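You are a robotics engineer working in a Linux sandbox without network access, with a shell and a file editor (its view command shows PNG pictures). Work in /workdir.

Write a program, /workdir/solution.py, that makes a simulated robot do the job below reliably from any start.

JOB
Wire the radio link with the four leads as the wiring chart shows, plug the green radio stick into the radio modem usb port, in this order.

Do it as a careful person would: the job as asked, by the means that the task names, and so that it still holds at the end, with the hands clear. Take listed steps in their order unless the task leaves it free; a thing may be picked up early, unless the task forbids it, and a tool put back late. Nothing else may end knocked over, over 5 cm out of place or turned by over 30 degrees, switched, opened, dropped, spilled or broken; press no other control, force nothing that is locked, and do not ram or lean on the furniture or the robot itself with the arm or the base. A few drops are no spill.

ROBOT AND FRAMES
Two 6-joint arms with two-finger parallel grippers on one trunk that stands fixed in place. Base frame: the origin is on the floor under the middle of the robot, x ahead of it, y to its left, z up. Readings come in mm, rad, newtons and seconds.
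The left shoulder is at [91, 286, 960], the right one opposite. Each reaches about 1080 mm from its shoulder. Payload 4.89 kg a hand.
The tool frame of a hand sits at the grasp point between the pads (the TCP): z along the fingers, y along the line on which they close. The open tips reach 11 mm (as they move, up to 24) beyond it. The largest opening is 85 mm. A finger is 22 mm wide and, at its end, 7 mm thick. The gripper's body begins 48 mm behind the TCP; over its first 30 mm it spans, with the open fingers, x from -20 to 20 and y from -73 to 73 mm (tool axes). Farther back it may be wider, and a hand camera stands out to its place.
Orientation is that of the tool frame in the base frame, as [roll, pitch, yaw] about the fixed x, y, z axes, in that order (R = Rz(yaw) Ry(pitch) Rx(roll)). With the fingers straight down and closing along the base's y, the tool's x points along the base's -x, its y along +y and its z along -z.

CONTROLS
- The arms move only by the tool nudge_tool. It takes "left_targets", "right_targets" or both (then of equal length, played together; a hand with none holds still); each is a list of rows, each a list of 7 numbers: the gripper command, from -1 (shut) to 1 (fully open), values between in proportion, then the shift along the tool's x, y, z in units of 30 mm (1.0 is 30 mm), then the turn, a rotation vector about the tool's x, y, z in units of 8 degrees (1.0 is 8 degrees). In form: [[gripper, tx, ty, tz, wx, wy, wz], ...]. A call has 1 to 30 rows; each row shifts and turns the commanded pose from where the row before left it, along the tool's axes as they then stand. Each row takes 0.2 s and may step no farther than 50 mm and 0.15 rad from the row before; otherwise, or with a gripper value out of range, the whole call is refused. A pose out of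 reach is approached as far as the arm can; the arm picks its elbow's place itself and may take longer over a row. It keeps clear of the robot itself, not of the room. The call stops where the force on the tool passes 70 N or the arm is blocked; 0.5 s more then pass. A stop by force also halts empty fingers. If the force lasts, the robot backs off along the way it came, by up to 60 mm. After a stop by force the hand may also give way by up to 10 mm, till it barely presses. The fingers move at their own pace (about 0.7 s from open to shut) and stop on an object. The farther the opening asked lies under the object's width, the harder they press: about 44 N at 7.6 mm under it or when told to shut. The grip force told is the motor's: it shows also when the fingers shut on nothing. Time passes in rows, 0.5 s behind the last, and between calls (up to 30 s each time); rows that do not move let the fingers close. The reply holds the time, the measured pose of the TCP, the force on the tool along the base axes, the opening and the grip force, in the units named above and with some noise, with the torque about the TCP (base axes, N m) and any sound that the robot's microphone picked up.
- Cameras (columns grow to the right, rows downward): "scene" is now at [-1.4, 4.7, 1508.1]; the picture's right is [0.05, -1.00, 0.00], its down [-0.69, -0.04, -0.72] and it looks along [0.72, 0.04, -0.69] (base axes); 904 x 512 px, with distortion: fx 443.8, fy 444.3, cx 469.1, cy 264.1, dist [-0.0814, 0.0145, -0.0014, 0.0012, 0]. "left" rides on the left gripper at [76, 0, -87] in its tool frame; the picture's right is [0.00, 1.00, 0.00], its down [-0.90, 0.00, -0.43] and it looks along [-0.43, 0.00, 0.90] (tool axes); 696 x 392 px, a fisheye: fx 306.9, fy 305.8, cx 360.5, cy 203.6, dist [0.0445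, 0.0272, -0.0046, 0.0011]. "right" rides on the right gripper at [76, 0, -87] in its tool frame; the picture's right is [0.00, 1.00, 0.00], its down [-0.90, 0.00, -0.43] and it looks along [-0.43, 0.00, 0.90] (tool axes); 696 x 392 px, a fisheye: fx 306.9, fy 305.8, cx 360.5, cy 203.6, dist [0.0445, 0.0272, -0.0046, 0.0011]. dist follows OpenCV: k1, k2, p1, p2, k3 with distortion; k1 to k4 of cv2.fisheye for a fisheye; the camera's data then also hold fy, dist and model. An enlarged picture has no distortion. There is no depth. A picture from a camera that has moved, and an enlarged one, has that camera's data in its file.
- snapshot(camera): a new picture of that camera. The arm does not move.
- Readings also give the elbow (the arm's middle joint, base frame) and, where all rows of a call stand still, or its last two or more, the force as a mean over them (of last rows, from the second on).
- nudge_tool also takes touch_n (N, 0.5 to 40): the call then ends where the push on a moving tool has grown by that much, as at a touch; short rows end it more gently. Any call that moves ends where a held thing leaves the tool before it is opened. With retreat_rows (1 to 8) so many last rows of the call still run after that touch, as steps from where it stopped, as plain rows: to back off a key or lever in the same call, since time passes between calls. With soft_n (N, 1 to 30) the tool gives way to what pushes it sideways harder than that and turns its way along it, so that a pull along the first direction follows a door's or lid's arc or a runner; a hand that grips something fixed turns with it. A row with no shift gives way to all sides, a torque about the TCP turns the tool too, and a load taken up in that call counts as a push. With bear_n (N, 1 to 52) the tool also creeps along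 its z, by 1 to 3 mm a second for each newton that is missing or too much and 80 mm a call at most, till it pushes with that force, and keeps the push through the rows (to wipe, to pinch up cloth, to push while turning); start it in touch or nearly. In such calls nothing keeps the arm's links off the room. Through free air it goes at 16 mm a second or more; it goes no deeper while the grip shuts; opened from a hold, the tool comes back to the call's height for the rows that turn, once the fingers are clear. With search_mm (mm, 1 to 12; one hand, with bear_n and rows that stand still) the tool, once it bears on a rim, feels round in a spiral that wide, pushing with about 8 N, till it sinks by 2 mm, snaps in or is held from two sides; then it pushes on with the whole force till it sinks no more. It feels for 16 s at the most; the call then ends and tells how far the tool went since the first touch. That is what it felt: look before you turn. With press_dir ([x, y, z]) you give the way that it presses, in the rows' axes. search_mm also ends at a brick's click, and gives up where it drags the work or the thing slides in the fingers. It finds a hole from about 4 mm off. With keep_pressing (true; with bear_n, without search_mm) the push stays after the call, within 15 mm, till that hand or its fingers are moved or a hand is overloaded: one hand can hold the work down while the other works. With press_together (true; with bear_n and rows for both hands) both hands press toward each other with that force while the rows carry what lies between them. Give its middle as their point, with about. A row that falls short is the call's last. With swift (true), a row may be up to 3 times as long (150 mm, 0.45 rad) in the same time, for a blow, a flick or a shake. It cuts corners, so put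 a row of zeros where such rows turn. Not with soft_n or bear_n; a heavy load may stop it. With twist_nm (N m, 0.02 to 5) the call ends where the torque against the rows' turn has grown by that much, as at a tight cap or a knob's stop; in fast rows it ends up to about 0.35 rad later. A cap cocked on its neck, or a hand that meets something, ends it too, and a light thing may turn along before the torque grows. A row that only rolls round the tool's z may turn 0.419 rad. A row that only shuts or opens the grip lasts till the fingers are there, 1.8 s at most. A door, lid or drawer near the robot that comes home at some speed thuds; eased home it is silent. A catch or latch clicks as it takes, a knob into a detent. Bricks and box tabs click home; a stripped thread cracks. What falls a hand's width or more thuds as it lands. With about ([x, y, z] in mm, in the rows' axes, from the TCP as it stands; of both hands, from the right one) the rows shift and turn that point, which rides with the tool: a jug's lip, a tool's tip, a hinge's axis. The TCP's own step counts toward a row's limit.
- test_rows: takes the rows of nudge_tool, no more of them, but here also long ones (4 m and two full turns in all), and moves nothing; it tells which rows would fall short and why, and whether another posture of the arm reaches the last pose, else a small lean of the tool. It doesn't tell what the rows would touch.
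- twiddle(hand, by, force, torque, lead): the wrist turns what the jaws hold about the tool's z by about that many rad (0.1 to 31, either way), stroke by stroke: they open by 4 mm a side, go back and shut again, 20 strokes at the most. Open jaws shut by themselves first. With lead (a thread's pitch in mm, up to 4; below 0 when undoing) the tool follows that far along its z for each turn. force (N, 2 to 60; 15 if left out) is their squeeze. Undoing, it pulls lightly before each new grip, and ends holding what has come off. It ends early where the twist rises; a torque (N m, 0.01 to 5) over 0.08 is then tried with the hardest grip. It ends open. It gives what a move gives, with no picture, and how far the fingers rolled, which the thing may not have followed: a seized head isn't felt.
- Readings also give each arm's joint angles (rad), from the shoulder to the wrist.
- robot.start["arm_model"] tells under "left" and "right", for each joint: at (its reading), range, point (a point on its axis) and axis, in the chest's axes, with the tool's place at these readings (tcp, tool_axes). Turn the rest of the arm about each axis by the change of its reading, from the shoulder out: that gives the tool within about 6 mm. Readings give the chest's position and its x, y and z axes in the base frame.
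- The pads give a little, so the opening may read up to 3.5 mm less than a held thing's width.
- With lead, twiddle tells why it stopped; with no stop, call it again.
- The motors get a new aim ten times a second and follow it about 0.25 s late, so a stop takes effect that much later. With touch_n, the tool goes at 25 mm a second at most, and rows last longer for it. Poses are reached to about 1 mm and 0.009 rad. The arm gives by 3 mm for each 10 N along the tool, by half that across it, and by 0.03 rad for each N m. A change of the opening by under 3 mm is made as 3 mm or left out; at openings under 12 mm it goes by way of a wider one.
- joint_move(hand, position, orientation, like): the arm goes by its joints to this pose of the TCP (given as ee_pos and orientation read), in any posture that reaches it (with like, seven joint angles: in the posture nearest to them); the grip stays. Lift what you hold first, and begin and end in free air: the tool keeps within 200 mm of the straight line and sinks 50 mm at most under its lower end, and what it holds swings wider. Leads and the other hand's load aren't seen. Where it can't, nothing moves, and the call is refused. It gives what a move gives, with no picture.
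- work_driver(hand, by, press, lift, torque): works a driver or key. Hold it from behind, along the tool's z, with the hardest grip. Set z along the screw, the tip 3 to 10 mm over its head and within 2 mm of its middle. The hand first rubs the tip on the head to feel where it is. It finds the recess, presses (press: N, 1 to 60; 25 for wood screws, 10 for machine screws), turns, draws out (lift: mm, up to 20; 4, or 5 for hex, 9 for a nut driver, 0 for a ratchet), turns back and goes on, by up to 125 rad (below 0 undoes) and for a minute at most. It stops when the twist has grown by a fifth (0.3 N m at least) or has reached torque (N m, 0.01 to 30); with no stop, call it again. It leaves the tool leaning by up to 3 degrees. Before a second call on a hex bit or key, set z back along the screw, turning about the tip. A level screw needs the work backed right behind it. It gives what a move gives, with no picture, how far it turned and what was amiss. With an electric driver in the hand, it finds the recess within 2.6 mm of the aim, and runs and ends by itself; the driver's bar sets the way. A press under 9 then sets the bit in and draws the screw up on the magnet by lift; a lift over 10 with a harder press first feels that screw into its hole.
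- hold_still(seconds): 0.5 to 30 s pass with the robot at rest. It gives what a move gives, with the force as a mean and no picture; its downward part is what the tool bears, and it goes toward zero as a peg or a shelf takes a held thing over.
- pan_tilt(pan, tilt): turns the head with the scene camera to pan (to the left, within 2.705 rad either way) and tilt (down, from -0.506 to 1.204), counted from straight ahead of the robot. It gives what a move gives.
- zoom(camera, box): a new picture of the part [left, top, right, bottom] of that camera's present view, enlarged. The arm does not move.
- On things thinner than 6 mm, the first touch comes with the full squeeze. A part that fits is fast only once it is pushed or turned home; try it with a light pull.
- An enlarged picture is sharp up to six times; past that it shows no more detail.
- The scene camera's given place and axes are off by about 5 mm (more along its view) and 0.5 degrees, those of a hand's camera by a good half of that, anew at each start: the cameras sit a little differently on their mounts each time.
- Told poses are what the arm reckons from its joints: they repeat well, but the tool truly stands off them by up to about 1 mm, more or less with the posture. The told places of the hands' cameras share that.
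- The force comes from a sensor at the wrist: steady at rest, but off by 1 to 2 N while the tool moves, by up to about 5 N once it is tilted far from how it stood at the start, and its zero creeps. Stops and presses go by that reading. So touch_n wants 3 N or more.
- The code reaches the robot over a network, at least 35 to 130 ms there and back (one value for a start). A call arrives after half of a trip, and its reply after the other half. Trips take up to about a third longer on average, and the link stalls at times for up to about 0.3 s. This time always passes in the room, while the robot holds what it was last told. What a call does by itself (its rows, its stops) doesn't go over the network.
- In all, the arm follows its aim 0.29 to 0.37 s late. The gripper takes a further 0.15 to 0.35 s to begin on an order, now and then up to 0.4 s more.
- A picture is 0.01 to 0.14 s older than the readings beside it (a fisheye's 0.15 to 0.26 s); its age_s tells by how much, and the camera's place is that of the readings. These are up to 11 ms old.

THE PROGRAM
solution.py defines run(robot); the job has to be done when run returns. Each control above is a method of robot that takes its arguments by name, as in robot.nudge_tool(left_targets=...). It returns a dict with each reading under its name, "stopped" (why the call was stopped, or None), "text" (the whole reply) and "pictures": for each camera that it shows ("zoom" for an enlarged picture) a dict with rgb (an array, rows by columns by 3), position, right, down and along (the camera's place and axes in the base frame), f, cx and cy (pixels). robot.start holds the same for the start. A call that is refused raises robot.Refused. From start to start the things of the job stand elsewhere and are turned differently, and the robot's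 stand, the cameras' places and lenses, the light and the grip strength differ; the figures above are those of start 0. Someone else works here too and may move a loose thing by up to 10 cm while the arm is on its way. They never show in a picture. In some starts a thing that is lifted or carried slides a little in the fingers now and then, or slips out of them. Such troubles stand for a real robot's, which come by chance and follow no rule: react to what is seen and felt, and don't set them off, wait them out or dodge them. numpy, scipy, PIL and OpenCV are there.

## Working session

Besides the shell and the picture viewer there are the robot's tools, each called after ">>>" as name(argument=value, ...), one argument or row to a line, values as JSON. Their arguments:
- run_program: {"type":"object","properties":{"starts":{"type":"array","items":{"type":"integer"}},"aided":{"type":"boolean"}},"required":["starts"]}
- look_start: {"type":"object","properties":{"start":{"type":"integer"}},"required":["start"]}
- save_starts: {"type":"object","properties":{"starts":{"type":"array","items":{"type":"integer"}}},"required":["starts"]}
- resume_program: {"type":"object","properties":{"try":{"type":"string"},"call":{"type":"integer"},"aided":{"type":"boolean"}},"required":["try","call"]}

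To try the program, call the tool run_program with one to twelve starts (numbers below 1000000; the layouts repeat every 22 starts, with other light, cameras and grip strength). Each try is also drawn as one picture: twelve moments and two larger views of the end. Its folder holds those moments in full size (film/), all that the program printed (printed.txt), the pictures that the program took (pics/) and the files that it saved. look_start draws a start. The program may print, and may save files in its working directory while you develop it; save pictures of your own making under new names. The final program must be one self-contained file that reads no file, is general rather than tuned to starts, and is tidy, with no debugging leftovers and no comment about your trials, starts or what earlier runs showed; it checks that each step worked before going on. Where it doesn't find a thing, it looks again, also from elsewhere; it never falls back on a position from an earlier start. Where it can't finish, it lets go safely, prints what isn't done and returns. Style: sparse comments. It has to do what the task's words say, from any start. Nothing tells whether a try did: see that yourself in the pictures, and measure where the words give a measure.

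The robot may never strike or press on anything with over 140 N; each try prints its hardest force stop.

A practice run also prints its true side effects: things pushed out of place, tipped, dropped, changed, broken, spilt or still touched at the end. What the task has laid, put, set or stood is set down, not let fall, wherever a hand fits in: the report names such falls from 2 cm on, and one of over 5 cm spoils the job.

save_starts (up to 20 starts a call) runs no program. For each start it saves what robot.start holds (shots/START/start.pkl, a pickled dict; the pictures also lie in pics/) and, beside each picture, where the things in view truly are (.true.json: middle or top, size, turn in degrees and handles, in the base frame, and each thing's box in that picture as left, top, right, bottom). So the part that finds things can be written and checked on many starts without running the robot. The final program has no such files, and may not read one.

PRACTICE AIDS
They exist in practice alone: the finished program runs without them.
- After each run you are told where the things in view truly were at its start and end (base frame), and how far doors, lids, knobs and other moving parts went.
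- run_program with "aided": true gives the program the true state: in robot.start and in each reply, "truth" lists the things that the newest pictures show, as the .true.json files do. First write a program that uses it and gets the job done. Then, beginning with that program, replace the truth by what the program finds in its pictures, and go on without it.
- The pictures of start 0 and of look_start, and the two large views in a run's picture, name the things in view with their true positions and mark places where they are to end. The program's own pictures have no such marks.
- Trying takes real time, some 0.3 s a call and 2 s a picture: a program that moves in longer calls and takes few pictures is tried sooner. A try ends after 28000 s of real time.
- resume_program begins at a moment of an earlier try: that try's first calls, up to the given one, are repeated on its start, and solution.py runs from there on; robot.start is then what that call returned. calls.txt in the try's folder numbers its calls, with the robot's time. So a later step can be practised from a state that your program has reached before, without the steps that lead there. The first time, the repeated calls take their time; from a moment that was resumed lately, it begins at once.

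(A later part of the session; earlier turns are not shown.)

```bash
cd /workdir; cat src/i_job.py
```

```text
STEPS = [(colour, port) for colour in LEADS for port in WIRING[colour]] + [("green", STICK_PORT)]
BENCH_SPOTS = [(-170, y) for y in (380, 200, 20, -170)]
STICK_SPOTS = [(40, 470), (130, 440), (-120, 430), (130, 300)] + BENCH_SPOTS
LEANS = np.radians([16, 20, 24, 12, 8, 28, 32])
SKEWS = (0, 0.08, -0.08, 0.16, -0.16, 0.27, -0.27)
ROLLS = (0.12, -0.12, 0.2, -0.2, 0.28, -0.28)


class Job:
    def __init__(self, robot):
        self.cell = Cell(robot)
        self.hands = [Hand(self.cell, arm) for arm in self.cell.arms.values()]
        self.laid_home = dict.fromkeys(LEADS, 0)
        self.laid = {colour: [] for colour in LEADS}
        self.misses = dict.fromkeys(SHAPES, 0)
        self.bad_pinches = {colour: [] for colour in LEADS}
        self.slots, self.sought, self.unsure, self.checked = {}, set(), [], False

    def open_ports(self, colour):
        return [port for port in WIRING[colour] if port not in self.cell.plugged]

    def find(self, plan, colour, count, spots):
        """The loose plugs of a colour. With too few it looks from nearer by, then in the ports, then makes do."""
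        for spot in [*spots, None]:
            found = [plug for fit, plug in plan.find(colour, count) if fit > 0.48]
            if len(found) == count:
                trace("found", colour, *[np.r_[p.p[:2], np.degrees(p.heading)] for p in found])
                self.sought.discard(colour)
                return found
            if spot:
                self.cell.look_down(plan, *spot)
        if found and colour in self.sought:
            return found
        self.sought.add(colour)
        self.unsure += [step for step in self.missing() if step[0] == colour]
        raise Trouble(f"a {colour} plug is nowhere to be seen")

    def loops(self):
        return np.concatenate([np.zeros((0, 3))] + [loop_discs(WIRING[c]) for c in LEADS if not self.open_ports(c)])

    def hands_for(self, colour, port):
        tool = seat(colour, port) * grip_of(colour, LEANS[0]).inv()
        return sorted(self.hands, key=lambda hand: -self.cell.reach(hand.arm, tool))

    def taking(self, colour, plug, port, opening):
        """The room, the hand and the grip of the plainest way of taking a plug to a port, else of the roomiest."""
        cell, width, best = self.cell, round(2 * SHAPES[colour].half[1]), (-np.inf, None, None)
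        hands = self.hands_for(colour, port)
        for skew, scant, lean, hand in itertools.product(SKEWS, (False, True), LEANS, hands):
            grip, held = grip_of(colour, lean, scant), plug * Pose.level([0, 0, 0], skew)
            tools = [pose * grip.inv() for pose in (held, *carrying(colour, held, port), seat(colour, port))]
            room = cell.room(hand.arm, tools[:2], opening)
            if room > best[0] + 0.5:
                room = min(room, cell.room(hand.arm, tools[2:], width + 11) + 3)
            if room > best[0] + 0.5:
                best = room, hand, tools[0].inv() * plug
                note = (room, hand.arm.side, np.degrees([lean, skew]), scant, opening)  # DEBUG
            if best[0] > 6:
                break
        trace("taking", colour, port, *(note if best[1] else []))
        return best

    def drawing(self, colour, plug, opening):
        """A hand, its opening, the plug's place at it and a stroke (plug's axes) that takes it towards the open, or None.

        The hand is rolled away from what stands near. Such a grip is too crooked for plugging in.
        """
        for far, roll, skew, lean, hand in itertools.product((25, 10), ROLLS, SKEWS, LEANS, self.hands):
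            stroke = plug.R.T @ [-far, np.clip(open_lane(plug) - plug.p[1], -far, far), 0]
            held = Pose(UP * abs(roll) * (opening / 2 + 7.5), rot([roll, 0, 0]) @ rot(UP * skew))
            grip = grip_of(colour, lean) * held.inv()
            if self.cell.room(hand.arm, sliding(plug, grip, stroke), opening) > far / 10 + 1.5:
                trace("drawing", plug.p[:2], np.degrees(plug.heading), np.degrees([roll, skew, lean]))
                return hand, opening, grip, stroke
        return None

    def shoving(self, colour, plug):
        """The same as drawing, for a push on one of the plug's ends with the fingers shut."""
        heading = np.arctan2(plug.p[1] - open_lane(plug), plug.p[0] + 130)
        end = 0 if abs(wrap(heading - plug.heading)) < np.pi / 2 else np.pi
        steer, best = np.clip(wrap(plug.heading + end - heading) / 2.5, -0.2, 0.2), (-np.inf, None)
        for veer, hand, lean, tilt, skew in itertools.product((0, -0.25), self.hands, np.arange(0, 0.7, 0.08),
                                                              (0, 0.1, -0.1, 0.2, 0.32), (0, 0.12, -0.12, 0.3, -0.3, 0.5)):
            fuss = 5 * lean + 6 * abs(tilt) + 12 * abs(skew) + 25 * abs(veer)
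            stroke = -STROKE * unit(end + steer + veer + np.clip(skew, -0.12, 0.12))
            if 8 - fuss > best[0] and plug(stroke)[1] < max(plug.p[1], BENCH_LEFT - 40):
                grip = behind(colour, end, lean, tilt, skew)
                room = self.cell.room(hand.arm, sliding(plug, grip, stroke), 0)
                if room > 2 and min(room, 8) - fuss > best[0]:
                    best = min(room, 8) - fuss, (hand, 0, grip, stroke)
                    note = (room, np.degrees([lean, tilt, skew, steer, veer]))  # DEBUG
        trace("shoving", plug.p[:2], np.degrees(plug.heading), *(note if best[1] else []))
        return best[1]

    def take(self, colour, plug, port, discs):
        """Grips the plug and tells with which hand; where that has little room, first slides the plug into the open."""
        for _ in range(30):
            roomy = colour != "green" and finger_room(discs, plug.p, plug.heading, OPEN) > 3
            opening, guess = OPEN if roomy else round(2 * SHAPES[colour].half[1]) + 12, plug
            room, hand, grip = self.taking(colour, plug, port, opening)
            slide = room < 3.5 and (self.drawing(colour, lying(colour, plug), opening) or self.shoving(colour, lying(colour, plug)))
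            if slide:
                hand, opening, grip, stroke = slide
            elif room < 0.5:
                raise Trouble(f"no hand can get at the {colour} plug")
            hand.arm.opening = opening
            plug = hand.hover_over(colour, guess, grip)
            off = np.linalg.norm(plug.p - guess.p) + 40 * np.linalg.norm(rotvec(plug.R @ guess.R.T))
            if off > (3 if slide else np.clip(room - 3, 2.5, 14)):
                continue
            if not slide:
                hand.close_on(colour, plug, grip)
                return hand
            plug = hand.slide(colour, lying(colour, plug), grip, stroke)
        raise Trouble(f"the {colour} plug could not be brought within reach")

    def plug_in(self, colour, plug, port, discs):
        self.misses[colour] += 1
        hand = self.take(colour, plug, port, discs)
        self.unsure, self.checked = [(colour, port)], False
        hand.plug_in(port)
        self.unsure, self.misses[colour] = [], 0

    def clear_stick(self, stick, leads):
        """Sets the stick aside if it lies in the way of the leads; tells whether it did."""
        own = plug_discs("green", stick)
        discs = np.concatenate([self.loops()] + [lead.discs for lead in leads.values()])
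        if not (touching(own, discs).any() or ((own[:, 0] < 0) & (own[:, 1] < ROW_LEFT - 25)).any()):
            return False
        hand = self.take("green", stick, STICK_PORT, discs)
        places = [Pose([x, y, stick.p[2]]) for x in range(-20, -240, -20) for y in (ROW_LEFT + 85, ROW_LEFT + 60)]
        places = [place for place in places if self.cell.room(hand.arm, [place * hand.grip.inv()], 32) > 4]
        hand.set_down(max(places, default=stick, key=lambda place: min(
            15, *(finger_room(discs, place([x, 0, 0]), 0, 32) for x in range(-40, 31, 10)))))
        return True

    def slots_key(self, hand, flip, side):
        return hand.arm.side, flip, 20 * np.ceil(side / 20 - 0.5), bool(self.cell.plugged)

    def free_slots(self, hand, flip, side):
        key = self.slots_key(hand, flip, side)
        if key not in self.slots:
            self.slots[key] = [s for s in SLOTS if cord_path(self.cell, hand.arm, laying(self.cell, s, key[2] + 10), flip - np.pi / 2)]
        return [s for s in self.slots[key] if SLOTS[0] + splay(side) <= s <= SLOTS[-1] - splay(side)]

    def lifts(self, lead, discs):
        """The ways of lifting a lead, one for each hand and each way round of it."""
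        found, pinches = [], lead.pinches(discs, self.bad_pinches[lead.colour])
        for hand, flip in itertools.product(self.hands, (0, np.pi)):
            for point, heading, side in pinches[:24:3]:
                lift = cord_path(self.cell, hand.arm, lifting(self.cell, lead, point, side), heading + flip)
                if lift:
                    found.append((side, hand, flip, point, heading + flip, lift))
                    break
        return sorted(found, key=lambda f: f[0])

    def sort(self, plan, leads, fixed):
        """Moves one lead if they don't all lie in front of their ports yet; tells whether it did."""
        middles = {c: np.mean([PORTS[port][0][1] for port in WIRING[c]]) for c in LEADS}
        homes = dict(zip(sorted(LEADS, key=middles.get), np.linspace(min(middles.values()) - 8, max(middles.values()) + 8, 4)))
        covers = []
        for a, b in itertools.combinations(leads.values(), 2):
            balance = b.hidden_by(plan, a) - a.hidden_by(plan, b)
            if touching(a.discs, b.discs).any():  # DEBUG
                trace("touch", a.colour, b.colour, b.hidden_by(plan, a), a.hidden_by(plan, b))  # DEBUG
            if abs(balance) > 1:
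                covers.append((a.colour, b.colour) if balance > 0 else (b.colour, a.colour))

        def others(colour, without=()):
            return np.concatenate([fixed] + [lead.discs for c, lead in leads.items() if c != colour and c not in without])

        ready = [c for c, lead in leads.items() if self.laid_home[c] > 2 or not self.misses[c] > 1
                 and lead.ready(homes[c], others(c)) and not any(c in pair for pair in covers)]
        trace("covers", covers, "ready", ready, {c: np.round(l.span).tolist() for c, l in leads.items()})
        if len(ready) == len(leads):
            return False
        lifts = {c: self.lifts(lead, others(c, [top for top, under in covers if under == c])) for c, lead in leads.items()}
        slots = {c: {s: splay(side) for side, hand, flip, *_ in lifts[c][::-1] for s in self.free_slots(hand, flip, side)
                     if self.laid[c][-3:].count(s) < 2} for c in leads}
        ranges = [self.free_slots(hand, flip, CORD_LENGTH / 2) for hand in self.hands for flip in (0, np.pi)]
        slots.update({slot: {s: 0 for one in ranges if slot in one for s in one} for slot in SLOTS})
        near = fixed[fixed[:, 0] < -85]
        blocked = [(y - radius, y + radius) for _, y, radius in near]
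        spans = {c: np.clip(lead.span, homes[c] - 70, homes[c] + 70) if c in ready else lead.span for c, lead in leads.items()}
        moves = sorting(spans, covers, homes, ready, slots, blocked) or gathering(spans, covers, ready, slots, blocked)
        trace("moves", moves, {c: len(lifts[c]) for c in leads})
        if not moves:
            raise Trouble("no lead can be lifted")
        colour, slot = moves[0]
        self.move_lead(colour, slot, lifts[colour])
        self.laid_home[colour] += abs(slot - homes[colour]) <= HOME_SLACK
        self.laid[colour].append(slot)
        self.misses[colour] = 0
        return True

    def move_lead(self, colour, slot, lifts):
        lifts = [(side, hand, flip, *rest) for side, hand, flip, *rest in lifts if slot in self.free_slots(hand, flip, side)]
        for (side, hand, flip, point, heading, lift), cramped in itertools.product(lifts, range(5)):
            lay = cord_path(self.cell, hand.arm, laying(self.cell, slot, side, cramped), flip - np.pi / 2)
            if lay and hand.arm.can_follow([self.cell.bench * tool for tool in lift + lay]):
                trace("transfer", colour, slot, hand.arm.side, point, side, cramped)
                self.bad_pinches[colour].append(point)
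                hand.transfer(colour, point, heading, lift, lay)
                self.bad_pinches[colour].clear()
                return
        for side, hand, flip, point, *_ in lifts:
            key = self.slots_key(hand, flip, side)
            self.slots[key] = [s for s in self.slots[key] if s != slot]
            self.bad_pinches[colour].append(point)
        raise Trouble(f"the {colour} lead can't be moved within the arms' reach")

    def wire_step(self):
        plan = self.cell.overview()
        plugs = {c: self.find(plan, c, len(self.open_ports(c)), BENCH_SPOTS) for c in LEADS if self.open_ports(c)}
        leads = {c: Lead(plan, c, found) for c, found in plugs.items() if len(self.open_ports(c)) == 2}
        sticks = [plug for fit, plug in plan.find("green", 1) if fit > 0.48 and STICK_PORT not in self.cell.plugged]
        fixed = np.concatenate([self.loops()] + [plug_discs("green", stick) for stick in sticks])
        draw(plan, leads)
        if len(leads) == len(plugs) and (any(self.clear_stick(s, leads) for s in sticks) or self.sort(plan, leads, fixed)):
            return
        colour = min(plugs, key=lambda c: len(self.open_ports(c)))
        plug = max(plugs[colour], key=lambda plug: plug.p[1])
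        discs = np.concatenate([fixed] + [lead.discs for c, lead in leads.items() if c != colour])
        self.plug_in(colour, plug, self.open_ports(colour)[0], discs)

    def stick_step(self):
        plan = self.cell.overview()
        self.plug_in("green", self.find(plan, "green", 1, STICK_SPOTS)[0], STICK_PORT, self.loops())

    def missing(self):
        return [(colour, port) for colour, port in STEPS if port not in self.cell.plugged]

    def check(self, colour, port):
        """Looks whether the plug sits in its port, and pushes it home if it stands out."""
        cell, hand = self.cell, self.hands_for(colour, port)[0]
        hand.arm.opening = round(2 * SHAPES[colour].half[1]) + 12
        for lean in (LEANS[0], LEANS[-1]):
            grip = grip_of(colour, lean)
            cell.travel(hand.arm, (seat(colour, port) * grip.inv()).shifted(UP * HOVER))
            plug = hand.inspect(colour, port)
            if plug or hand.sees_empty(port):
                cell.plugged.pop(port, None)
                break
        if plug and plug.p[0] > seat(colour, port).p[0] - 2.5:
            cell.plugged[port] = colour
        elif plug:
            self.unsure.append((colour, port))
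            hand.close_on(colour, Pose([plug.p[0], *PORTS[port][0][1:]]), grip)
            if not hand.push_home(port):
                raise Trouble(f"the {colour} plug did not click into {port}")
        trace("check", colour, port, port in cell.plugged)

    def step(self):
        """Does the next thing; tells whether any was left."""
        missing = self.missing()
        wired = all(colour == "green" for colour, _ in missing)
        if any(hand.arm.popped for hand in self.hands) or wired and not self.checked:
            self.unsure, self.checked = [step for step in STEPS if step not in missing or step in self.unsure], True
            for hand in self.hands:
                hand.arm.popped = False
        if self.unsure:
            self.check(*self.unsure.pop(0))
        elif missing:
            self.stick_step() if wired else self.wire_step()
        else:
            return False
        return True

    def work(self):
        self.cell.survey()
        setbacks, tidy = 0, True
        for _ in range(130):
            try:
                if not tidy:
                    self.let_go()
                tidy = True
                if not self.step():
                    break
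            except (Trouble, self.cell.robot.Refused) as trouble:
                print("Setback:", trouble)
                trace("TROUBLE", trouble)
                setbacks, tidy = setbacks + 1, False
                if setbacks > 14:
                    break

    def let_go(self):
        for hand in self.hands:
            hand.give_up()

    def withdraw(self):
        self.let_go()
        for arm in self.cell.arms.values():
            self.cell.go_home(arm)


def run(robot):
    job = Job(robot)
    for part in (job.work, job.withdraw):
        try:
            part()
        except Exception as trouble:
            print("Stopped:", trouble)
            import traceback; trace(traceback.format_exc())  # DEBUG
    for colour, port in job.missing():
        print(f"Not done: {colour} plug into {port}")
    job.cell.overview()  # DEBUG
```

```bash
cd /workdir; cat src/h_hand.py
```

```text
HOVER, CARRY_HEIGHT, STROKE = 45.0, 53.0, 40.0
LIGHT_PUSH, FIRM_PUSH = 15.0, 46.0
ON_BENCH = (9, 9, 1.5, 0.15, 0.2, 0.35)  # how far a fit may go from its start: mm along x, y, z and rad about them
IN_HAND = (6, 0.7, 4, 0.03, 0.2, 0.04)
IN_PORT = (6, 3, 3, 0.05, 0.05, 0.05)


def grip_of(colour, lean, scant=False):
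    """Where a plug sits in the tool frame, with the fingertips just short of its underside or else far up and ahead."""
    c, s, tip, half = np.cos(lean), np.sin(lean), tip_length(20), SHAPES[colour].half
    back = max(tip * s + 11 * c - half[0] + 5, 18 * s - 8 * scant)
    return Pose([-back, 0, tip * c + 11 * s + 1.2 + 2.5 * scant - half[2]], tool_axes(0, lean)).inv()


def behind(colour, end, lean, tilt, skew):
    """Where a plug lies in the tool frame when the outside of the shut fingers is 6 mm off one of its ends."""
    shape = SHAPES[colour]
    axes = rot([0, -lean, 0]) @ rot([-tilt, 0, 0]) @ tool_axes(-np.pi / 2, 0)
    edge = np.array([[-11, -7.5, tip_length(0)], [11, -7.5, tip_length(0)]]) @ axes.T
    tool = Pose(np.array([12.5 + 11 * np.tan(lean), 0, 2 - shape.half[2]]) - [*edge.mean(0)[:2], edge[:, 2].min()], axes)
    corner = [shape.end, 0, 0] if end else [shape.tip, np.clip(40 * skew, -5, 5), 0]
    return (Pose.level(corner, end + skew) * tool).inv()


def open_lane(plug):
    """The y at which the bench has most room for a plug that lies there."""
    return ROW_LEFT + 70 if plug.p[1] > ROW_LEFT - 60 else np.clip(plug.p[1], -200, 300)


def sliding(plug, grip, stroke):
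    """The tool's way down to a plug and on; it rises a little, as a slanting finger would else wedge the plug."""
    tool = plug * grip.inv()
    return [tool.shifted(UP * 22), tool, tool.shifted(plug.R @ stroke + UP * 2)]


def carrying(colour, plug, port):
    """The plug's way from where it lies to just in front of the port, round the devices and over the cords."""
    front = seat(colour, port).shifted([SHAPES[colour].half[0] - SHAPES[colour].tip - 6, 0, 1])
    x, y, _ = plug.p
    lane = min(x, -75), max(y, ROW_LEFT + 16 + 40 * abs(np.sin(plug.heading))) if x > 0 and y > 0 else y
    return [*(Pose([*point, CARRY_HEIGHT], plug.R) for point in ((x, y), (x, lane[1]), lane)),
            *(Pose([x, front.p[1], CARRY_HEIGHT]) for x in (max(lane[0], -110), front.p[0] - 10)), front]


class Hand:
    """What one arm does with plugs and cords."""

    def __init__(self, cell, arm):
        self.cell, self.arm = cell, arm
        self.colour = self.grip = self.sighted = self.hanging = None

    @property
    def tool(self):
        return self.cell.where(self.arm)

    @property
    def plug(self):
        return self.tool * self.grip

    def guarded(self, *tools, force=8.0, step=20.0):
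        """Moves slowly and ends at a touch; tells whether the way was free."""
        stopped = self.arm.follow([self.cell.bench * tool for tool in tools], step, touch_n=force)
        return not stopped and np.linalg.norm(self.tool.p - tools[-1].p) < 7

    def fit(self, colour, guess, spread, shifts=((0,) * 6,), enough=0.7):
        """The plug near guess as a close-up shows it, or None."""
        bench, best = self.cell.bench, (None, 0.0)
        view = self.cell.look(self.arm.side, guess(corners((-50, -32, -7), (42, 32, 8))))
        hidden = hand_mask(view, self.arm.gap)
        least = 0.8 * len(contour(view, colour, bench * guess, hidden)[0])
        stash("fit", view, colour, bench * guess, spread, shifts, self.arm.gap)
        for shift in shifts:
            found = fit_plug(view, colour, bench * guess.varied(np.array(shift, float)), spread, hidden, least, spread == ON_BENCH)
            if found[1] > best[1] + 0.04:
                best = found
            if best[1] > 0.9:
                break
        trace("fit", colour, best[1], best[0] and (guess.inv() * bench.inv() * best[0]).p,
              best[0] and np.degrees(rotvec((guess.inv() * bench.inv() * best[0]).R)))
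        return bench.inv() * best[0] if best[1] > enough else None

    def hover_over(self, colour, guess, grip):
        """Goes over the plug and gives its pose as seen from there."""
        starts = [(x, y, 0, 0, pitch, turn + flip) for flip in (0, np.pi) for x, y, pitch, turn in (
            (0, 0, 0, 0), (0, 0, 0.25, 0), (0, 10, 0, 0), (0, -10, 0, 0), (12, 0, 0, 0), (-12, 0, 0, 0),
            (4, 12, 0, -0.5), (4, -12, 0, 0.5))]
        self.cell.travel(self.arm, (guess * grip.inv()).shifted(UP * HOVER))
        plug = self.fit(colour, lying(colour, guess), ON_BENCH, starts)
        if plug is None:
            raise Trouble(f"the {colour} plug is not where it was seen")
        pitch = -np.arcsin(plug.R[2, 0])
        return lying(colour, plug, pitch if abs(pitch) > 0.05 else 0.0)

    def close_on(self, colour, plug, grip):
        """Comes down round the plug and shuts in stages, which tells if anything else is between the pads."""
        arm, tool, width = self.arm, plug * grip.inv(), 2 * SHAPES[colour].half[1]
        if self.cell.room(arm, [tool], round(arm.opening)) < 0.5:
            raise Trouble(f"there is no room for the hand at the {colour} plug")
        self.cell.move(arm, tool.shifted(UP * 22), exact=True)
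        if not self.guarded(tool, force=5) and self.tool.p[2] > tool.p[2] + 2:
            raise Trouble(f"something is in the fingers' way at the {colour} plug")
        arm.fingers(width + 6)
        arm.fingers(width + 1.5)
        trace("staged", arm.gap, arm.squeeze)
        if arm.squeeze < 2.5 or arm.gap < width + 0.7:
            arm.fingers(0)
        trace("shut", arm.gap, arm.squeeze)
        if arm.opening > 0 or abs(arm.gap - width) > 1.6:
            raise Trouble(f"the fingers did not close cleanly on the {colour} plug")
        self.colour, self.grip = colour, self.square(self.tool.inv() * plug)
        self.sighted = self.sight_grip(self.grip)

    @staticmethod
    def square(grip):
        """The same place in the hand, but centred between the pads and flat against them."""
        return Pose(grip.p * [1, 0, 1], rot([0, np.arctan2(-grip.R[2, 0], grip.R[0, 0]), 0]))

    def sight_grip(self, expected):
        plug = self.fit(self.colour, self.tool * expected, IN_HAND, enough=0.45)
        if plug is None:
            raise Trouble(f"the {self.colour} plug is not properly in the hand")
        return self.square(self.tool.inv() * plug)

    def mind_slip(self):
        """Looks whether the plug has slid in the fingers and allows for it; tells whether it had."""
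        sighted = self.sight_grip(self.sighted)
        outline = [CAMERA.inv()(grip(SHAPES[self.colour].body)) for grip in (self.sighted, sighted)]
        moved = np.linalg.norm(np.subtract(*[p[:, :2] / p[:, 2:] for p in outline]), axis=1).mean() * outline[0][:, 2].mean()
        slip = self.sighted.inv() * sighted
        trace("slip", moved, slip.p, np.degrees(rotvec(slip.R)))
        if moved < 0.9:
            return False
        self.grip, self.sighted = self.grip * slip, sighted
        return True

    def carry(self, *plugs):
        tools = [plug * self.grip.inv() for plug in plugs]
        if self.cell.room(self.arm, tools, round(self.arm.gap)) < 0.5:
            raise Trouble(f"the {self.colour} plug sits badly in the hand")
        if not self.guarded(*tools, force=8):
            raise Trouble(f"the {self.colour} plug was caught or lost on its way")

    def let_go(self):
        """Opens a little and draws the fingers out the way they point."""
        self.arm.fingers(max(self.arm.gap + 11, min(self.arm.opening, OPEN)))
        self.colour = self.grip = self.hanging = None
        tool = self.tool
        self.arm.follow([self.cell.bench * tool.shifted(UP * up - tool.R[:, 2] * out) for out, up in ((22, 0), (30, 18))], 15)

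    def press(self, force, **options):
        """Pushes the held plug along its axis; tells whether it clicked home."""
        self.arm.call([STILL] * 5, press_dir=list(self.grip.R[:, 0]), bear_n=force, **options)
        trace("pushed", force, bool(options), self.arm.heard("snap"), self.plug.p - seat(self.colour, self.port).p, np.degrees(rotvec(self.plug.R)), np.array(self.arm.reply[self.arm.side + "_ft_torque"]) * 10)
        return self.arm.heard("snap")

    def entered(self):
        return self.plug.p[0] + SHAPES[self.colour].tip > 4

    def push_home(self, port, feel=False):
        """Pushes the nose into the port, feeling for it if need be, and then home; tells whether it clicked."""
        self.port = port  # DEBUG
        clicked = not feel and self.press(LIGHT_PUSH)
        if not clicked and not self.entered():
            clicked = self.press(LIGHT_PUSH, search_mm=4)
        if clicked or self.entered() and self.press(FIRM_PUSH):
            self.cell.plugged[port] = self.colour
            self.let_go()
        return port in self.cell.plugged

    def plug_in(self, port):
        *way, front = carrying(self.colour, self.plug, port)
        self.carry(*way)
        for attempt, (lower, pitch) in enumerate(((0, 0), (0, 0), (0, 0.08), (1.5, -0.08), (0, -0.06))):
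            self.grip *= Pose([0, 0, 0], rot([0, pitch, 0]))
            for _ in range(3):
                self.mind_slip()
                self.carry(front)
                if not self.mind_slip():
                    break
            self.cell.move(self.arm, front.shifted([4, 0, -lower]) * self.grip.inv(), step=10, exact=True)
            if self.push_home(port, feel=attempt > 0):
                return
            self.guarded(self.tool.shifted([front.p[0] - 6 - self.plug.p[0], 0, 0]), force=35, step=8)
        raise Trouble(f"the {self.colour} plug did not click into {port}")

    def set_down(self, place):
        self.carry(*carrying(self.colour, self.plug, STICK_PORT)[:3], Pose([*place.p[:2], CARRY_HEIGHT]))
        self.guarded(place.shifted(UP * -1) * self.grip.inv(), force=4, step=8)
        self.let_go()

    def inspect(self, colour, port):
        """The plug in the port as a close-up from over it shows it, or None."""
        return self.fit(colour, seat(colour, port), IN_PORT, [(0,) * 6, (-6, 0, 0, 0, 0, 0)])

    def sees_empty(self, port):
        view = self.cell.look(self.arm.side, PORTS[port][0] + corners((0, -30, -25), (0, 30, 25)))
        return port in find_ports(view, self.cell.bench, 4, [port])

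    def spot_cord(self, colour, point, heading):
        """Where a close-up shows the cord that passes near point, set off so far that the fingers miss other cords."""
        view = self.cell.look(self.arm.side, point + corners((-55, -55, 0), (55, 55, 0)))
        stash("cord", view, colour, point, heading, self.cell.bench)
        shown = np.float32(1 - hand_mask(view, self.arm.gap))
        maps = {name: np.minimum(image, 1) * shown for name, image in colour_maps(view, self.cell.bench).items()}
        images = maps.pop(colour), np.max(list(maps.values()), axis=0)
        shifts, found = np.arange(-50, 50.1, 0.5), []
        for turn in np.arange(-0.4, 0.41, 0.1):
            points = self.cell.bench(Pose.level(point, heading + turn)(grid(np.arange(-11, 12), shifts, 0)))
            own, others = (view.sample(points, image)[0].mean(0) for image in images)
            match = ndimage.uniform_filter1d(own, 9) - 0.004 * abs(shifts) - (abs(shifts) > 34)
            for off in np.arange(-5, 6):
                shift = shifts[match.argmax()] + off
                beyond = abs(shifts - shift) - PINCH_OPEN / 2
                blocked = others[beyond < 9].sum() + own[(beyond > -1) & (beyond < 9)].sum()
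                found.append((match.max() - 0.1 * abs(turn) - 0.02 * abs(off) - 0.1 * blocked, match.max(), shift, turn))
        score, match, shift, turn = max(found)
        trace("cord", colour, score, match, shift, turn)
        if match < 0.45:
            raise Trouble(f"the {colour} cord is not where it was seen")
        return Pose.level(point, heading + turn)([0, shift, 0]), heading + turn

    def transfer(self, colour, point, heading, lift, lay):
        """Pinches the cord, lifts the whole lead and lays it down again."""
        cell, arm = self.cell, self.arm
        arm.opening = PINCH_OPEN
        for _ in range(2):
            cell.travel(arm, pinch(point, heading).shifted(UP * HOVER))
            guess, (point, heading) = point, self.spot_cord(colour, point, heading)
            if np.linalg.norm(point - guess) < 9:
                break
        tool = pinch(point, heading)
        cell.move(arm, tool.shifted(UP * HOVER), tool.shifted(UP * 12))
        droop = np.clip(0.15 * (BENCH_FRONT - 12 - point[0]), 0, 5)
        self.guarded(tool.shifted(UP * (-3 - droop)), force=3.5, step=4)
        trace("tips", self.tool.p[2] - tool.p[2])
        if self.tool.p[2] > tool.p[2] + 2.5:
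            raise Trouble(f"something is in the fingers' way at the {colour} cord")
        self.hanging = lift[::-1]
        arm.fingers(0)
        trace("pinched", arm.gap, arm.squeeze)
        if not 1.2 < arm.gap < 5.5:
            raise Trouble(f"the fingers did not close cleanly on the {colour} cord")
        if not self.guarded(*lift[1:], force=8):
            raise Trouble(f"the {colour} lead was caught or lost as it was lifted")
        self.hanging = lay
        cell.move(arm, lay[0], step=25)
        cell.move(arm, *lay[1:], step=15)
        arm.opening = OPEN
        self.let_go()

    def slide(self, colour, plug, grip, stroke):
        """Comes down round a plug, or behind it with the fingers shut, and slides it; gives its likely new pose."""
        (above, down, end), opening = sliding(plug, grip, stroke), self.arm.opening
        if self.cell.room(self.arm, [above, down, end], opening) < 0.5:
            raise Trouble(f"there is no room for the hand at the {colour} plug")
        self.cell.move(self.arm, above, exact=True)
        if not self.guarded(down, force=5):
            raise Trouble(f"something is in the fingers' way at the {colour} plug")
        if opening:
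            self.arm.fingers(2 * SHAPES[colour].half[1] - 1)
        self.guarded(end, force=12)
        went = (self.tool.p - down.p) * [1, 1, 0]
        back = went * (0 if opening else -6) / max(np.linalg.norm(went), 6)
        self.arm.fingers(opening)
        self.cell.move(self.arm, self.tool.shifted(back + UP * 3), self.tool.shifted(back + UP * HOVER), step=15)
        return plug.shifted(went if opening else (went + back) / 2)

    def give_up(self):
        """Sets down what is still in the hand and rises."""
        if self.hanging and self.arm.gap > 0.7:
            nearest = np.argmin([np.linalg.norm(tool.p - self.tool.p) for tool in self.hanging])
            self.guarded(*self.hanging[nearest:], force=5)
        elif self.colour and self.arm.gap > 8:
            tool, plug = self.tool, self.plug
            if plug.p[0] > -70 and plug.p[1] < ROW_LEFT:
                self.guarded(tool.shifted([-70 - plug.p[0], 0, 0]), force=30)
            self.guarded(self.tool.shifted(UP * (SHAPES[self.colour].half[2] - plug.p[2])), force=4)
        if self.arm.opening == 0 or self.tool.p[2] < 70:
            if self.hanging and self.cell.room(self.arm, [self.tool], round(OPEN)) > 3:
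                self.arm.opening = OPEN
            self.let_go()
```

```bash
cd /workdir; cat src/c_arm.py src/d_hand.py src/f_cell.py
```

```text
STILL = [0.0] * 6
GIVE = 0.27  # mm for each newton on a leaning hand
FINGER_MIDDLE = np.array([11.0, 0.0, -8.0])
CAMERA = Pose([76.4, 0, -87.3], np.array([[0, -0.902, -0.431], [1, 0, 0], [0, -0.431, 0.902]]))


def tool_axes(heading, lean):
    """Fingers down, leaning towards the heading and closing across it."""
    return rot(UP * heading) @ rot([0, np.pi - lean, 0])


class Arm:
    def __init__(self, robot, side):
        self.robot, self.side, self.opening = robot, side, 85.0
        self.reply = robot.start
        self.aim, self.popped = self.pose, False
        self.joints = list(robot.start[side + "_joint angles"])
        model = robot.start["arm_model"][side]
        point, axis, tcp = (np.array(model[k]) for k in ("point", "axis", "tcp"))
        self.base = point[0] + robot.start["chest position"]
        self.upper, self.fore = (np.linalg.norm(np.cross(point[j] - point[i], axis[1])) for i, j in ((1, 3), (3, 4)))
        self.wrist = abs((point[6] - point[5]) @ axis[5])
        self.hand = abs((tcp - point[5]) @ axis[6])
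        self.offset = (point[6] - point[0]) @ axis[1]

    @property
    def pose(self):
        return Pose(self.reply[self.side + "_ee_pos"],
                    Rotation.from_euler("xyz", self.reply[self.side + "_orientation"]).as_matrix())

    @property
    def gap(self):
        return self.reply[self.side + "_finger_gap"]

    @property
    def squeeze(self):
        return self.reply[self.side + "_gripper_force"]

    @property
    def force(self):
        return np.array(self.reply[self.side + "_wrist_force"])

    def heard(self, sound):
        return any("heard" in line and sound in line for line in self.reply["text"].split("\n"))

    def posture(self, pose):
        """Reach to spare (mm), the arm's azimuth, the roll of its last joint, and points along its links."""
        centre = pose.p - self.hand * pose.R[:, 2] - self.base
        radius = max(np.hypot(*centre[:2]), 1.0)
        azimuth = np.arctan2(centre[1], centre[0]) - np.arcsin(np.clip(self.offset / radius, -1, 1))
        out, across = unit(azimuth), unit(azimuth + np.pi / 2)
        link = np.cross(pose.R[:, 2], across)
        link /= np.linalg.norm(link)
        roll = np.arctan2(-pose.R[:, 1] @ link, -pose.R[:, 0] @ link)
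        side = self.offset * across
        wrist = centre - self.wrist * link - side
        span = np.linalg.norm(wrist)
        rise = np.arctan2(wrist[2], wrist @ out) + np.arccos(
            np.clip((span ** 2 + self.upper ** 2 - self.fore ** 2) / (2 * span * self.upper), -1, 1))
        elbow = self.upper * (np.cos(rise) * out + np.sin(rise) * UP)
        points = self.base + np.array([side, elbow + side, elbow, wrist, wrist - 0.2 * side, wrist + side, centre])
        spare = min(self.upper + self.fore + 4 - span, wrist @ out - 60, span - 168, (3.0 - abs(roll)) * 100)
        return spare, azimuth, roll, points

    def call(self, rows, **options):
        grip = float(np.clip(self.opening / 42.5 - 1, -1, 1))
        rows = [[grip, *map(float, row)] for row in rows]
        self.reply = self.robot.nudge_tool(**{self.side + "_targets": rows}, **options)
        self.popped |= self.heard("pop")
        for row in np.array(rows):
            self.aim = self.aim.varied(np.r_[row[1:4] * 30, row[4:] * np.radians(8)])
        if options.get("bear_n") and not self.reply["stopped"]:
            self.aim = self.pose.shifted(-GIVE * self.force)
        elif self.reply["stopped"] or np.any(np.array(rows)[:, 1:]) and np.linalg.norm(self.aim.p - self.pose.p) > 4:
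            self.aim = self.pose
        trace("   ", self.side, len(rows), "t", self.reply["time_s"], self.pose.p, "F", self.force, "gap", self.gap,
              (self.reply["stopped"] or "")[:110], *[l for l in self.reply["text"].split("\n") if "heard" in l])
        if "fell short" in self.reply["text"] or "left the" in self.reply["text"] or "slid" in self.reply["text"]: trace("SHORT", self.reply[self.side + "_joint angles"], self.reply["text"][:600].replace("\n", " | "))  # DEBUG
        return self.reply["stopped"]

    def rows(self, poses, step):
        """Rows that lead through the poses, turning the way round that the last joint allows."""
        rows, at = [], self.aim
        for goal in poses:
            legs = [goal]
            swing, roll = np.subtract(self.posture(goal)[1:3], self.posture(at)[1:3])
            if abs(roll) > 2.0:
                legs.insert(0, Pose((at.p + goal.p) / 2, rot(UP * (swing + roll) / 2) @ at.R))
            for leg in legs:
                shift, turn = leg.p - at.p, rotvec(at.R.T @ leg.R)
                n = int(max(np.linalg.norm(shift) / step, np.linalg.norm(turn) / min(0.13, step / 200))) + 1 if step else 1
                for _ in range(n):
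                    rows.append(np.r_[at.R.T @ shift / n / 30, turn / n / np.radians(8)])
                    at = Pose(at.p + shift / n, at.R @ rot(turn / n))
        return rows

    def can_follow(self, poses):
        rows = [[0.0, *map(float, row)] for row in self.rows(poses, None)]
        text = self.robot.test_rows(**{self.side + "_targets": rows})["text"]
        trace("test", self.side, text[:200])
        return "fall short" not in text

    def follow(self, poses, step=40.0, **options):
        """Moves through the poses; tells why it stopped short, or None."""
        rows = self.rows(poses, step)
        for part in np.array_split(rows, -(-len(rows) // 30)):
            stopped = self.call(part, **options)
            if stopped:
                return stopped
        return None

    def move(self, *poses, step=40.0, exact=False):
        stopped = self.follow(poses, step)
        goal = poses[-1]
        miss = goal.p - self.pose.p
        if not stopped and np.linalg.norm(miss) > (0.6 if exact else 4):
            stopped = self.follow([Pose(self.aim.p + miss, goal.R)], step)
        if stopped or np.linalg.norm(goal.p - self.pose.p) > 5:
            raise Trouble(f"the {self.side} hand did not get where it was sent")

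    def jump(self, pose):
        """Goes to the pose by the joints, in a posture like that of the start."""
        self.reply = self.robot.joint_move(hand=self.side, position=list(pose.p), like=self.joints,
                                           orientation=list(Rotation.from_matrix(pose.R).as_euler("xyz")))
        self.aim = self.pose

    def fingers(self, opening):
        self.opening = opening
        self.call([STILL])


BENCH_FRONT, BENCH_BACK, BENCH_RIGHT, BENCH_LEFT = -300.0, 200.0, -335.0, 535.0
DEVICE_BOXES = [((0, m - w / 2, 0), (DEVICE_DEPTH, m + w / 2, h)) for (m, w, _, _), h in zip(DEVICES, (75, 80, 80, 80, 80))]
ROW_LEFT, ROW_RIGHT = DEVICE_BOXES[0][1][1], DEVICE_BOXES[-1][0][1]
FURNITURE = [((172, -160, 94), (260, 411, 420)), ((172, -120, 0), (260, 368, 420)),  # the chart and its posts
             ((-330, 563, -800), (260, 1100, 112)), ((40, 600, 0), (260, 1100, 270)),  # the drawer unit and its bins
             ((210, -2000, -800), (400, 2000, 2000))]  # the wall
OBSTACLES = np.array(DEVICE_BOXES + FURNITURE, float)


def corners(low, high):
    return np.array(list(itertools.product(*zip(low, high))), float)


def tip_length(gap):
    """How far the fingertips reach beyond the TCP."""
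    return np.sqrt(57.5 ** 2 - (gap / 2 - 5.7) ** 2) - 33.2


def solid(*ends):
    """A six-sided solid from its two ends, each as (half its size along x, least y, most y, z)."""
    return np.array([[[(x, y, z) for x in (-w, w)] for y in (y0, y1)] for w, y0, y1, z in ends], float)


def finger_parts(gap):
    """The fingers, their links and the palm in the tool frame."""
    g, t, wide, knuckle = gap / 2, tip_length(gap), 62.5 + 0.135 * gap, -63 - 0.27 * gap
    half = [solid((11, g, g + 7.5, t), (11, g, g + 7.5, t - 38)),
            solid((8, g, g + 14, t - 6), (8, g, g + 15.5, t - 38)),
            solid((13.5, g + 3, g + 20, t - 38), (13.5, g + 6, g + 32, t - 48)),
            solid((13.5, g + 16, g + 32, t - 48), (13.5, wide - 16, wide, knuckle + 2)),
            solid((13.5, 30, wide, knuckle + 2), (13.5, 30, wide, knuckle - 8)),
            solid((19.5, g + 1, g + 14, t - 38), (19.5, 6, 20, -80)),
            solid((20, 0, 22, -48), (20, 0, 44, -84)), solid((20, 0, 44, -84), (20, 0, 40, -105))]
    return half + [part * [1, -1, 1] for part in half]


@functools.lru_cache
def hand_points(gap):
    """Points all over the hand: the fingers, the round body, the camera on its bracket and the block opposite."""
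    body = [solid((38.5, 0, 0, -104), (38.5, 0, 0, -200)) @ rot(UP * turn) for turn in np.arange(6) * np.pi / 6]
    extras = [corners(*box).reshape(2, 2, 2, 3) for box in
              (((68, -12, -118), (100, 12, -84)), ((38, -6, -128), (70, 6, -104)), ((-56, -20, -122), (-30, 20, -83)))]
    blend = np.linspace([1, 0], [0, 1], 5)
    points = np.einsum("ai,bj,ck,nijkx->nabcx", blend, blend, blend[::2], finger_parts(gap) + body + extras)
    return np.unique(points.reshape(-1, 3).round(1), axis=0)


def clearance(points):
    """Least distance from points of the bench frame to the devices and the furniture."""
    beyond = np.maximum(OBSTACLES[:, None, 0] - points, points - OBSTACLES[:, None, 1])
    return (np.linalg.norm(np.maximum(beyond, 0), axis=-1) + np.minimum(beyond.max(-1), 0)).min()


def fill_hull(mask, pixels):
    hull = cv2.convexHull(np.float32(np.clip(pixels, -20000, 20000)).reshape(-1, 2))
    cv2.fillConvexPoly(mask, np.int32(np.round(hull * 16)), 1, shift=4)


def hand_mask(view, gap):
    """Where a hand camera's picture shows the hand itself."""
    mask = np.zeros(view.rgb.shape[:2], np.uint8)
    tool = view.told * CAMERA.inv()
    for part in finger_parts(gap):
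        fill_hull(mask, view.project(tool(part.reshape(-1, 3))))
    return mask



def finger_offset(view, tool):
    """How far to the side a hand camera's data put the middle between the open fingers."""
    ys = np.arange(-350, 351) * 0.2
    faces, _ = view.sample(tool(FINGER_MIDDLE + grid(0, ys, np.arange(-15, 13, 0.5))))
    edges = abs(ndimage.gaussian_filter1d(np.log(faces.mean(-1) + 8), 1.5, axis=0, order=1))
    edges = np.median(edges, axis=1) * (abs(ys) > 36)
    return (np.convolve(edges, edges)[640:761].argmax() - 60) * 0.1


SURVEY = {  # the port row's y, the hand's heading and its lean in degrees
    "left": ((60, 0, 45), (60, -20, 15), (200, -35, 40), (230, 35, 40), (300, 0, 10)),
    "right": ((40, 0, 45), (40, 20, 15), (-60, 35, 40), (-120, -35, 40), (-150, 0, 10)),
}


class Cell:
    """The robot at its bench. Poses are in the bench frame unless they come from an arm."""

    def __init__(self, robot):
        self.robot = robot
        self.arms = {side: Arm(robot, side) for side in ("left", "right")}
        self.pictures = dict(robot.start["pictures"])
        self.mounts = {camera: np.zeros(6) for camera in self.pictures}
        self.offsets = {side: finger_offset(View(self.pictures[side]), arm.pose) for side, arm in self.arms.items()}
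        self.sightings, self.homes, self.bench = [], {}, None
        self.plugged = {}

    def where(self, arm):
        return self.bench.inv() * arm.pose

    def reach(self, arm, tool):
        """Millimetres to spare when the arm holds its hand there."""
        spare, _, _, links = arm.posture(self.bench * tool)
        links = self.bench.inv()(links)
        return min(spare, 90 - links[:, 0].max(), clearance(links[3:]) - 45)

    def room(self, arm, tools, gap):
        """The least distance of the hand from the devices and the furniture; negative if it is out of reach."""
        if not all(self.reach(arm, tool) > 8 for tool in tools):
            return -np.inf
        return min(clearance(tool(hand_points(gap))) for tool in tools)

    def move(self, arm, *tools, **options):
        arm.move(*(self.bench * tool for tool in tools), **options)

    def travel(self, arm, goal):
        """Takes the empty hand to goal over everything that is on the bench, with the other one at home."""
        for other in self.arms.values():
            if other is not arm:
                self.go_home(other)
        self.hop(arm, goal)

    def hop(self, arm, goal):
        start, points = self.where(arm), hand_points(round(arm.opening))
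        turn = rotvec(start.R.T @ goal.R)
        floor = min(start.p[2], goal.p[2], 70) if np.linalg.norm(goal.p - start.p) < 120 else 90
        for height in (floor, 130, 170, 240):
            a, b = (Pose([*p.p[:2], max(p.p[2], height)], p.R) for p in (start, goal))
            way = [Pose(a.p + (b.p - a.p) * t, a.R @ rot(turn * t)) for t in np.linspace(0, 1, 25)]
            room = [clearance(p(points)) for p in way]
            if min(room) >= min(15, room[0] - 1, room[-1] - 1):
                break
        self.move(arm, a, b, goal)

    def go_home(self, arm):
        home = self.homes[arm.side]
        if np.linalg.norm(arm.pose.p - home.p) > 10:
            try:
                self.hop(arm, self.bench.inv() * home)
            except Trouble:
                arm.follow([arm.pose.shifted(UP * max(170 - self.where(arm).p[2], 10))])
                arm.jump(home)

    def find_home(self, arm):
        """A place for the hand that leaves the bench in the scene camera's view and the arm off the wall."""
        for azimuth in np.radians(np.arange(30, -41, -5)) * (1 if arm.side == "left" else -1):
            home = Pose(arm.base + 370 * unit(azimuth) + arm.offset * unit(azimuth + np.pi / 2) + 170 * UP,
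                        tool_axes(azimuth, 0))
            if self.bench.inv()(arm.posture(home)[3])[:, 0].max() < 70:
                break
        return home

    def look(self, camera, points=None):
        """A new picture, enlarged to just show the points if there are any."""
        if points is None:
            self.pictures[camera] = self.robot.snapshot(camera=camera)["pictures"][camera]
            return View(self.pictures[camera], self.mounts[camera])
        whole = View(self.pictures[camera], self.mounts[camera])
        if camera in self.arms:
            whole.pose = (self.arms[camera].pose * CAMERA).varied(self.mounts[camera])
        pixels, size = whole.project(self.bench(points)), whole.rgb.shape[1::-1]
        low = np.clip(pixels.min(0), 0, np.subtract(size, 40))
        high = np.clip(pixels.max(0), low + 39, np.subtract(size, 1))
        reply = self.robot.zoom(camera=camera, box=[int(v) for v in (*low, *high)])
        keep(reply)
        return View(reply["pictures"]["zoom"], self.mounts[camera])

    def note_ports(self, camera, view):
        """Improves the bench's place and the camera's mount by the ports in the view."""
        names = [name for name, (point, _, _) in PORTS.items()
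                 if camera == "scene" or np.linalg.norm(self.bench(point) - view.pose.p) < 330]
        known = any(camera == sighting[0] for sighting in self.sightings)
        reach, depths = (8, (-5, 0, 5)) if known else (30, range(-20, 21, 5))
        pixels = find_ports(view, self.bench, reach, names, (0,) if camera == "scene" else depths) if names else {}
        trace("ports", camera, len(pixels))
        # Only all the ports of a device together rule out a slip by one port.
        if len(pixels) >= 2 if known else any(all(port[0] in pixels for port in device[3]) for device in DEVICES[1:3]):
            self.sightings.append((camera, view, pixels))
            self.bench, mounts, _ = fit_bench(self.bench, self.sightings, self.offsets)
            self.mounts.update(mounts)

    def scene_views(self):
        for arm in self.arms.values():
            self.go_home(arm)
        return [self.look("scene", corners((BENCH_FRONT - 80, y, 0), (20, y + 320, PORT_HEIGHT + 15)))
                for y in np.linspace(BENCH_RIGHT - 10, BENCH_LEFT - 310, 3)]

    def plugged_mask(self, view):
        mask = np.zeros(view.rgb.shape[:2], np.uint8)
        for port, colour in self.plugged.items():
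            fill_hull(mask, view.project(self.bench(PORTS[port][0] + corners((-45, -12, -11), (0, 12, 11)))))
        return mask

    def overview(self):
        plan = Plan((BENCH_FRONT - 100, BENCH_RIGHT - 40), (BENCH_BACK, BENCH_LEFT + 25))
        for view in sorted(self.scene_views(), key=lambda view: view.focal[0]):
            plan.add(view, self.bench, self.plugged_mask(view))
        show(plan, self)
        return plan

    def look_down(self, plan, x, y):
        """Adds to the plan what a hand's camera sees from above this place."""
        for lean, arm in itertools.product((0.0, 0.3, 0.6), self.arms.values()):
            axes = tool_axes(0, lean)
            tool = Pose([x, y, 0] - axes @ (CAMERA.p + 290 * CAMERA.R[:, 2]), axes)
            if self.room(arm, [tool], 85) > 15:
                arm.opening = 85.0
                self.travel(arm, tool)
                view = self.look(arm.side)
                plan.add(view, self.bench, hand_mask(view, arm.gap) | self.plugged_mask(view), 330)
                show(plan, self)
                return

    def survey(self):
        """Finds the bench and adjusts all three cameras on its ports."""
        self.bench = locate_bench(View(self.pictures["scene"]))
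        for pan, tilt in ((0.15, 0.8), (0.6, 0.8), (-0.3, 0.8)):
            if self.bench is None:
                self.robot.pan_tilt(pan=pan, tilt=tilt)
                self.bench = locate_bench(self.look("scene"))
        if self.bench is None:
            raise Trouble("the devices of the radio link were not found")
        self.homes = {side: self.find_home(arm) for side, arm in self.arms.items()}
        for side, arm in self.arms.items():
            arm.move(self.homes[side])
        self.note_ports("scene", self.look("scene"))
        for view in self.scene_views():
            self.note_ports("scene", view)
        for side, arm in self.arms.items():
            for y, heading, lean in SURVEY[side]:
                axes = tool_axes(*np.radians([heading, lean]))
                tool = Pose([0, y, PORT_HEIGHT] - axes @ (CAMERA.p + 220 * CAMERA.R[:, 2]), axes)
                if self.reach(arm, tool) > 15:
                    self.travel(arm, tool)
                    self.note_ports(side, self.look(side))
            if sum(side == sighting[0] for sighting in self.sightings) < 2:
                raise Trouble(f"the {side} hand's camera did not see the ports")
        trace("bench", self.bench.p, np.degrees(self.bench.heading), *[np.r_[m[:3], m[3:] * 1000] for m in self.mounts.values()])
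```

```bash
cd /workdir; ls runs/035_start5 | head -30; tail -60 runs/035_start5/log.txt | cut -c1-220
```

```text
calls.txt
film
film.png
log.txt
over01.jpg
over01.pkl
over02.jpg
over02.pkl
over03.jpg
over03.pkl
over04.jpg
over04.pkl
over05.jpg
over05.pkl
over06.jpg
over06.pkl
over07.jpg
over07.pkl
over08.jpg
over08.pkl
over09.jpg
over09.pkl
over10.jpg
over10.pkl
over11.jpg
over11.pkl
over12.jpg
over12.pkl
over13.jpg
over13.pkl
overview 19
found green [-74.0 288.0 0.0]
taking green USB 12.91 left [16.0 0.0] False 32
    left 15 t 824.60 [816.5 338.6 813.8] F [0.9 0.2 -0.2] gap 32.00 
fit green 0.96 [0.7 -0.6 -1.6] [0.6 -0.1 4.1]
    left 1 t 825.70 [817.6 337.8 791.5] F [0.5 -0.4 1.1] gap 32.00 
    left 1 t 826.60 [816.8 336.7 791.2] F [2.0 -0.3 1.3] gap 32.00 
    left 2 t 828.10 [817.1 337.7 769.6] F [0.2 0.8 1.8] gap 32.00 
    left 1 t 829.10 [817.0 337.6 769.1] F [0.1 0.1 1.6] gap 26.00 
    left 1 t 830.20 [816.8 337.5 769.6] F [0.0 -0.3 1.0] gap 22.00 
staged 22.00 0.50
    left 1 t 831.50 [817.1 337.5 769.9] F [-1.2 -0.3 2.3] gap 20.00 
shut 20.00 34.50
fit green 0.90 [1.2 0.6 -2.4] [0.1 -4.4 0.5]
    left 11 t 838.10 [841.1 277.7 814.9] F [1.0 0.2 -0.7] gap 20.00 
fit green 0.89 [-0.1 0.5 -0.0] [-0.1 0.1 0.4]
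slip 0.10 [-0.1 0.0 -0.0] [0.0 0.1 0.0]
    left 1 t 839.60 [851.1 277.5 803.0] F [1.0 0.1 0.0] gap 20.00 
fit green 0.90 [-0.4 0.4 0.1] [-0.1 0.1 0.4]
slip 0.19 [-0.4 0.0 0.1] [0.0 0.1 0.0]
    left 1 t 840.70 [855.5 277.2 803.3] F [0.4 0.0 -0.6] gap 20.00 
    left 1 t 841.60 [854.6 277.0 803.6] F [0.9 0.2 -0.8] gap 20.00 
    left 5 t 843.30 [865.3 276.7 802.4] F [-8.8 -0.7 0.9] gap 20.00 
pushed 15.00 False False [-3.4 0.3 0.5] [0.1 0.6 0.1] [0.2 3.0 0.2]
    left 5 t 844.90 [871.8 276.5 802.2] F [-40.4 1.8 4.1] gap 20.00  heard: snap
pushed 46.00 False True [2.6 0.0 0.2] [0.1 1.9 -0.1] [0.3 6.8 0.2]
    left 1 t 847.00 [871.7 276.5 802.2] F [0.9 0.3 -0.5] gap 30.80 
    left 4 t 848.50 [864.3 277.4 850.1] F [1.2 0.2 -1.0] gap 30.80 
    left 5 t 850.40 [872.7 388.6 847.3] F [0.9 -0.2 -0.6] gap 28.00 
fit black 0.97 [1.6 0.6 -1.8] [-0.2 -0.5 -0.0]
check black 24V True
    left 4 t 852.10 [872.6 318.1 847.3] F [1.0 0.0 -0.5] gap 28.00 
fit black 1.00 [-1.4 0.7 -1.6] [-0.2 -0.9 0.7]
check black DC True
    left 5 t 853.90 [872.1 236.4 847.5] F [0.7 0.2 -0.5] gap 28.00 
fit yellow 1.00 [1.6 0.7 -1.1] [-0.2 -0.5 -0.1]
check yellow LAN True
    left 5 t 855.80 [872.2 132.0 847.4] F [0.6 0.3 -0.4] gap 28.00 
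fit yellow 1.00 [2.1 0.7 -1.0] [0.2 -0.7 0.1]
check yellow 2 True
    left 4 t 857.50 [872.5 91.6 847.2] F [1.4 0.4 -0.7] gap 28.00 
fit blue 1.00 [0.5 0.8 1.1] [0.1 -0.0 -0.0]
check blue 3 True
    left 19 t 862.10 [438.0 489.4 1116.6] F [0.6 0.2 -0.8] gap 28.00 
    left 1 t 863.00 [447.7 489.0 1129.9] F [0.3 0.8 -0.6] gap 28.00 
    right 20 t 867.70 [872.0 -19.0 846.9] F [0.5 -0.3 0.3] gap 26.80 
fit blue 1.00 [1.1 0.5 0.6] [-0.3 -0.1 -0.0]
check blue NET True
    right 4 t 869.40 [872.4 -63.1 846.3] F [0.5 0.4 -1.0] gap 26.80 
fit red 1.00 [-0.1 0.2 1.0] [0.2 0.6 -0.1]
check red TRIG True
    right 4 t 871.00 [872.3 -137.1 846.6] F [0.8 1.0 -0.7] gap 26.80 
fit red 1.00 [1.1 0.7 -1.7] [0.1 0.3 -0.3]
check red IN True
    right 18 t 875.50 [447.6 -489.8 1130.2] F [0.4 0.5 -0.4] gap 26.80 
    left 16 t 879.40 [867.2 274.8 846.0] F [0.5 0.1 -0.8] gap 32.00 
fit green 0.94 [2.5 0.8 -1.7] [-0.0 -0.3 0.0]
check green USB True
    left 16 t 883.50 [446.8 489.2 1130.1] F [0.3 0.5 -0.5] gap 32.00 
overview 20
```

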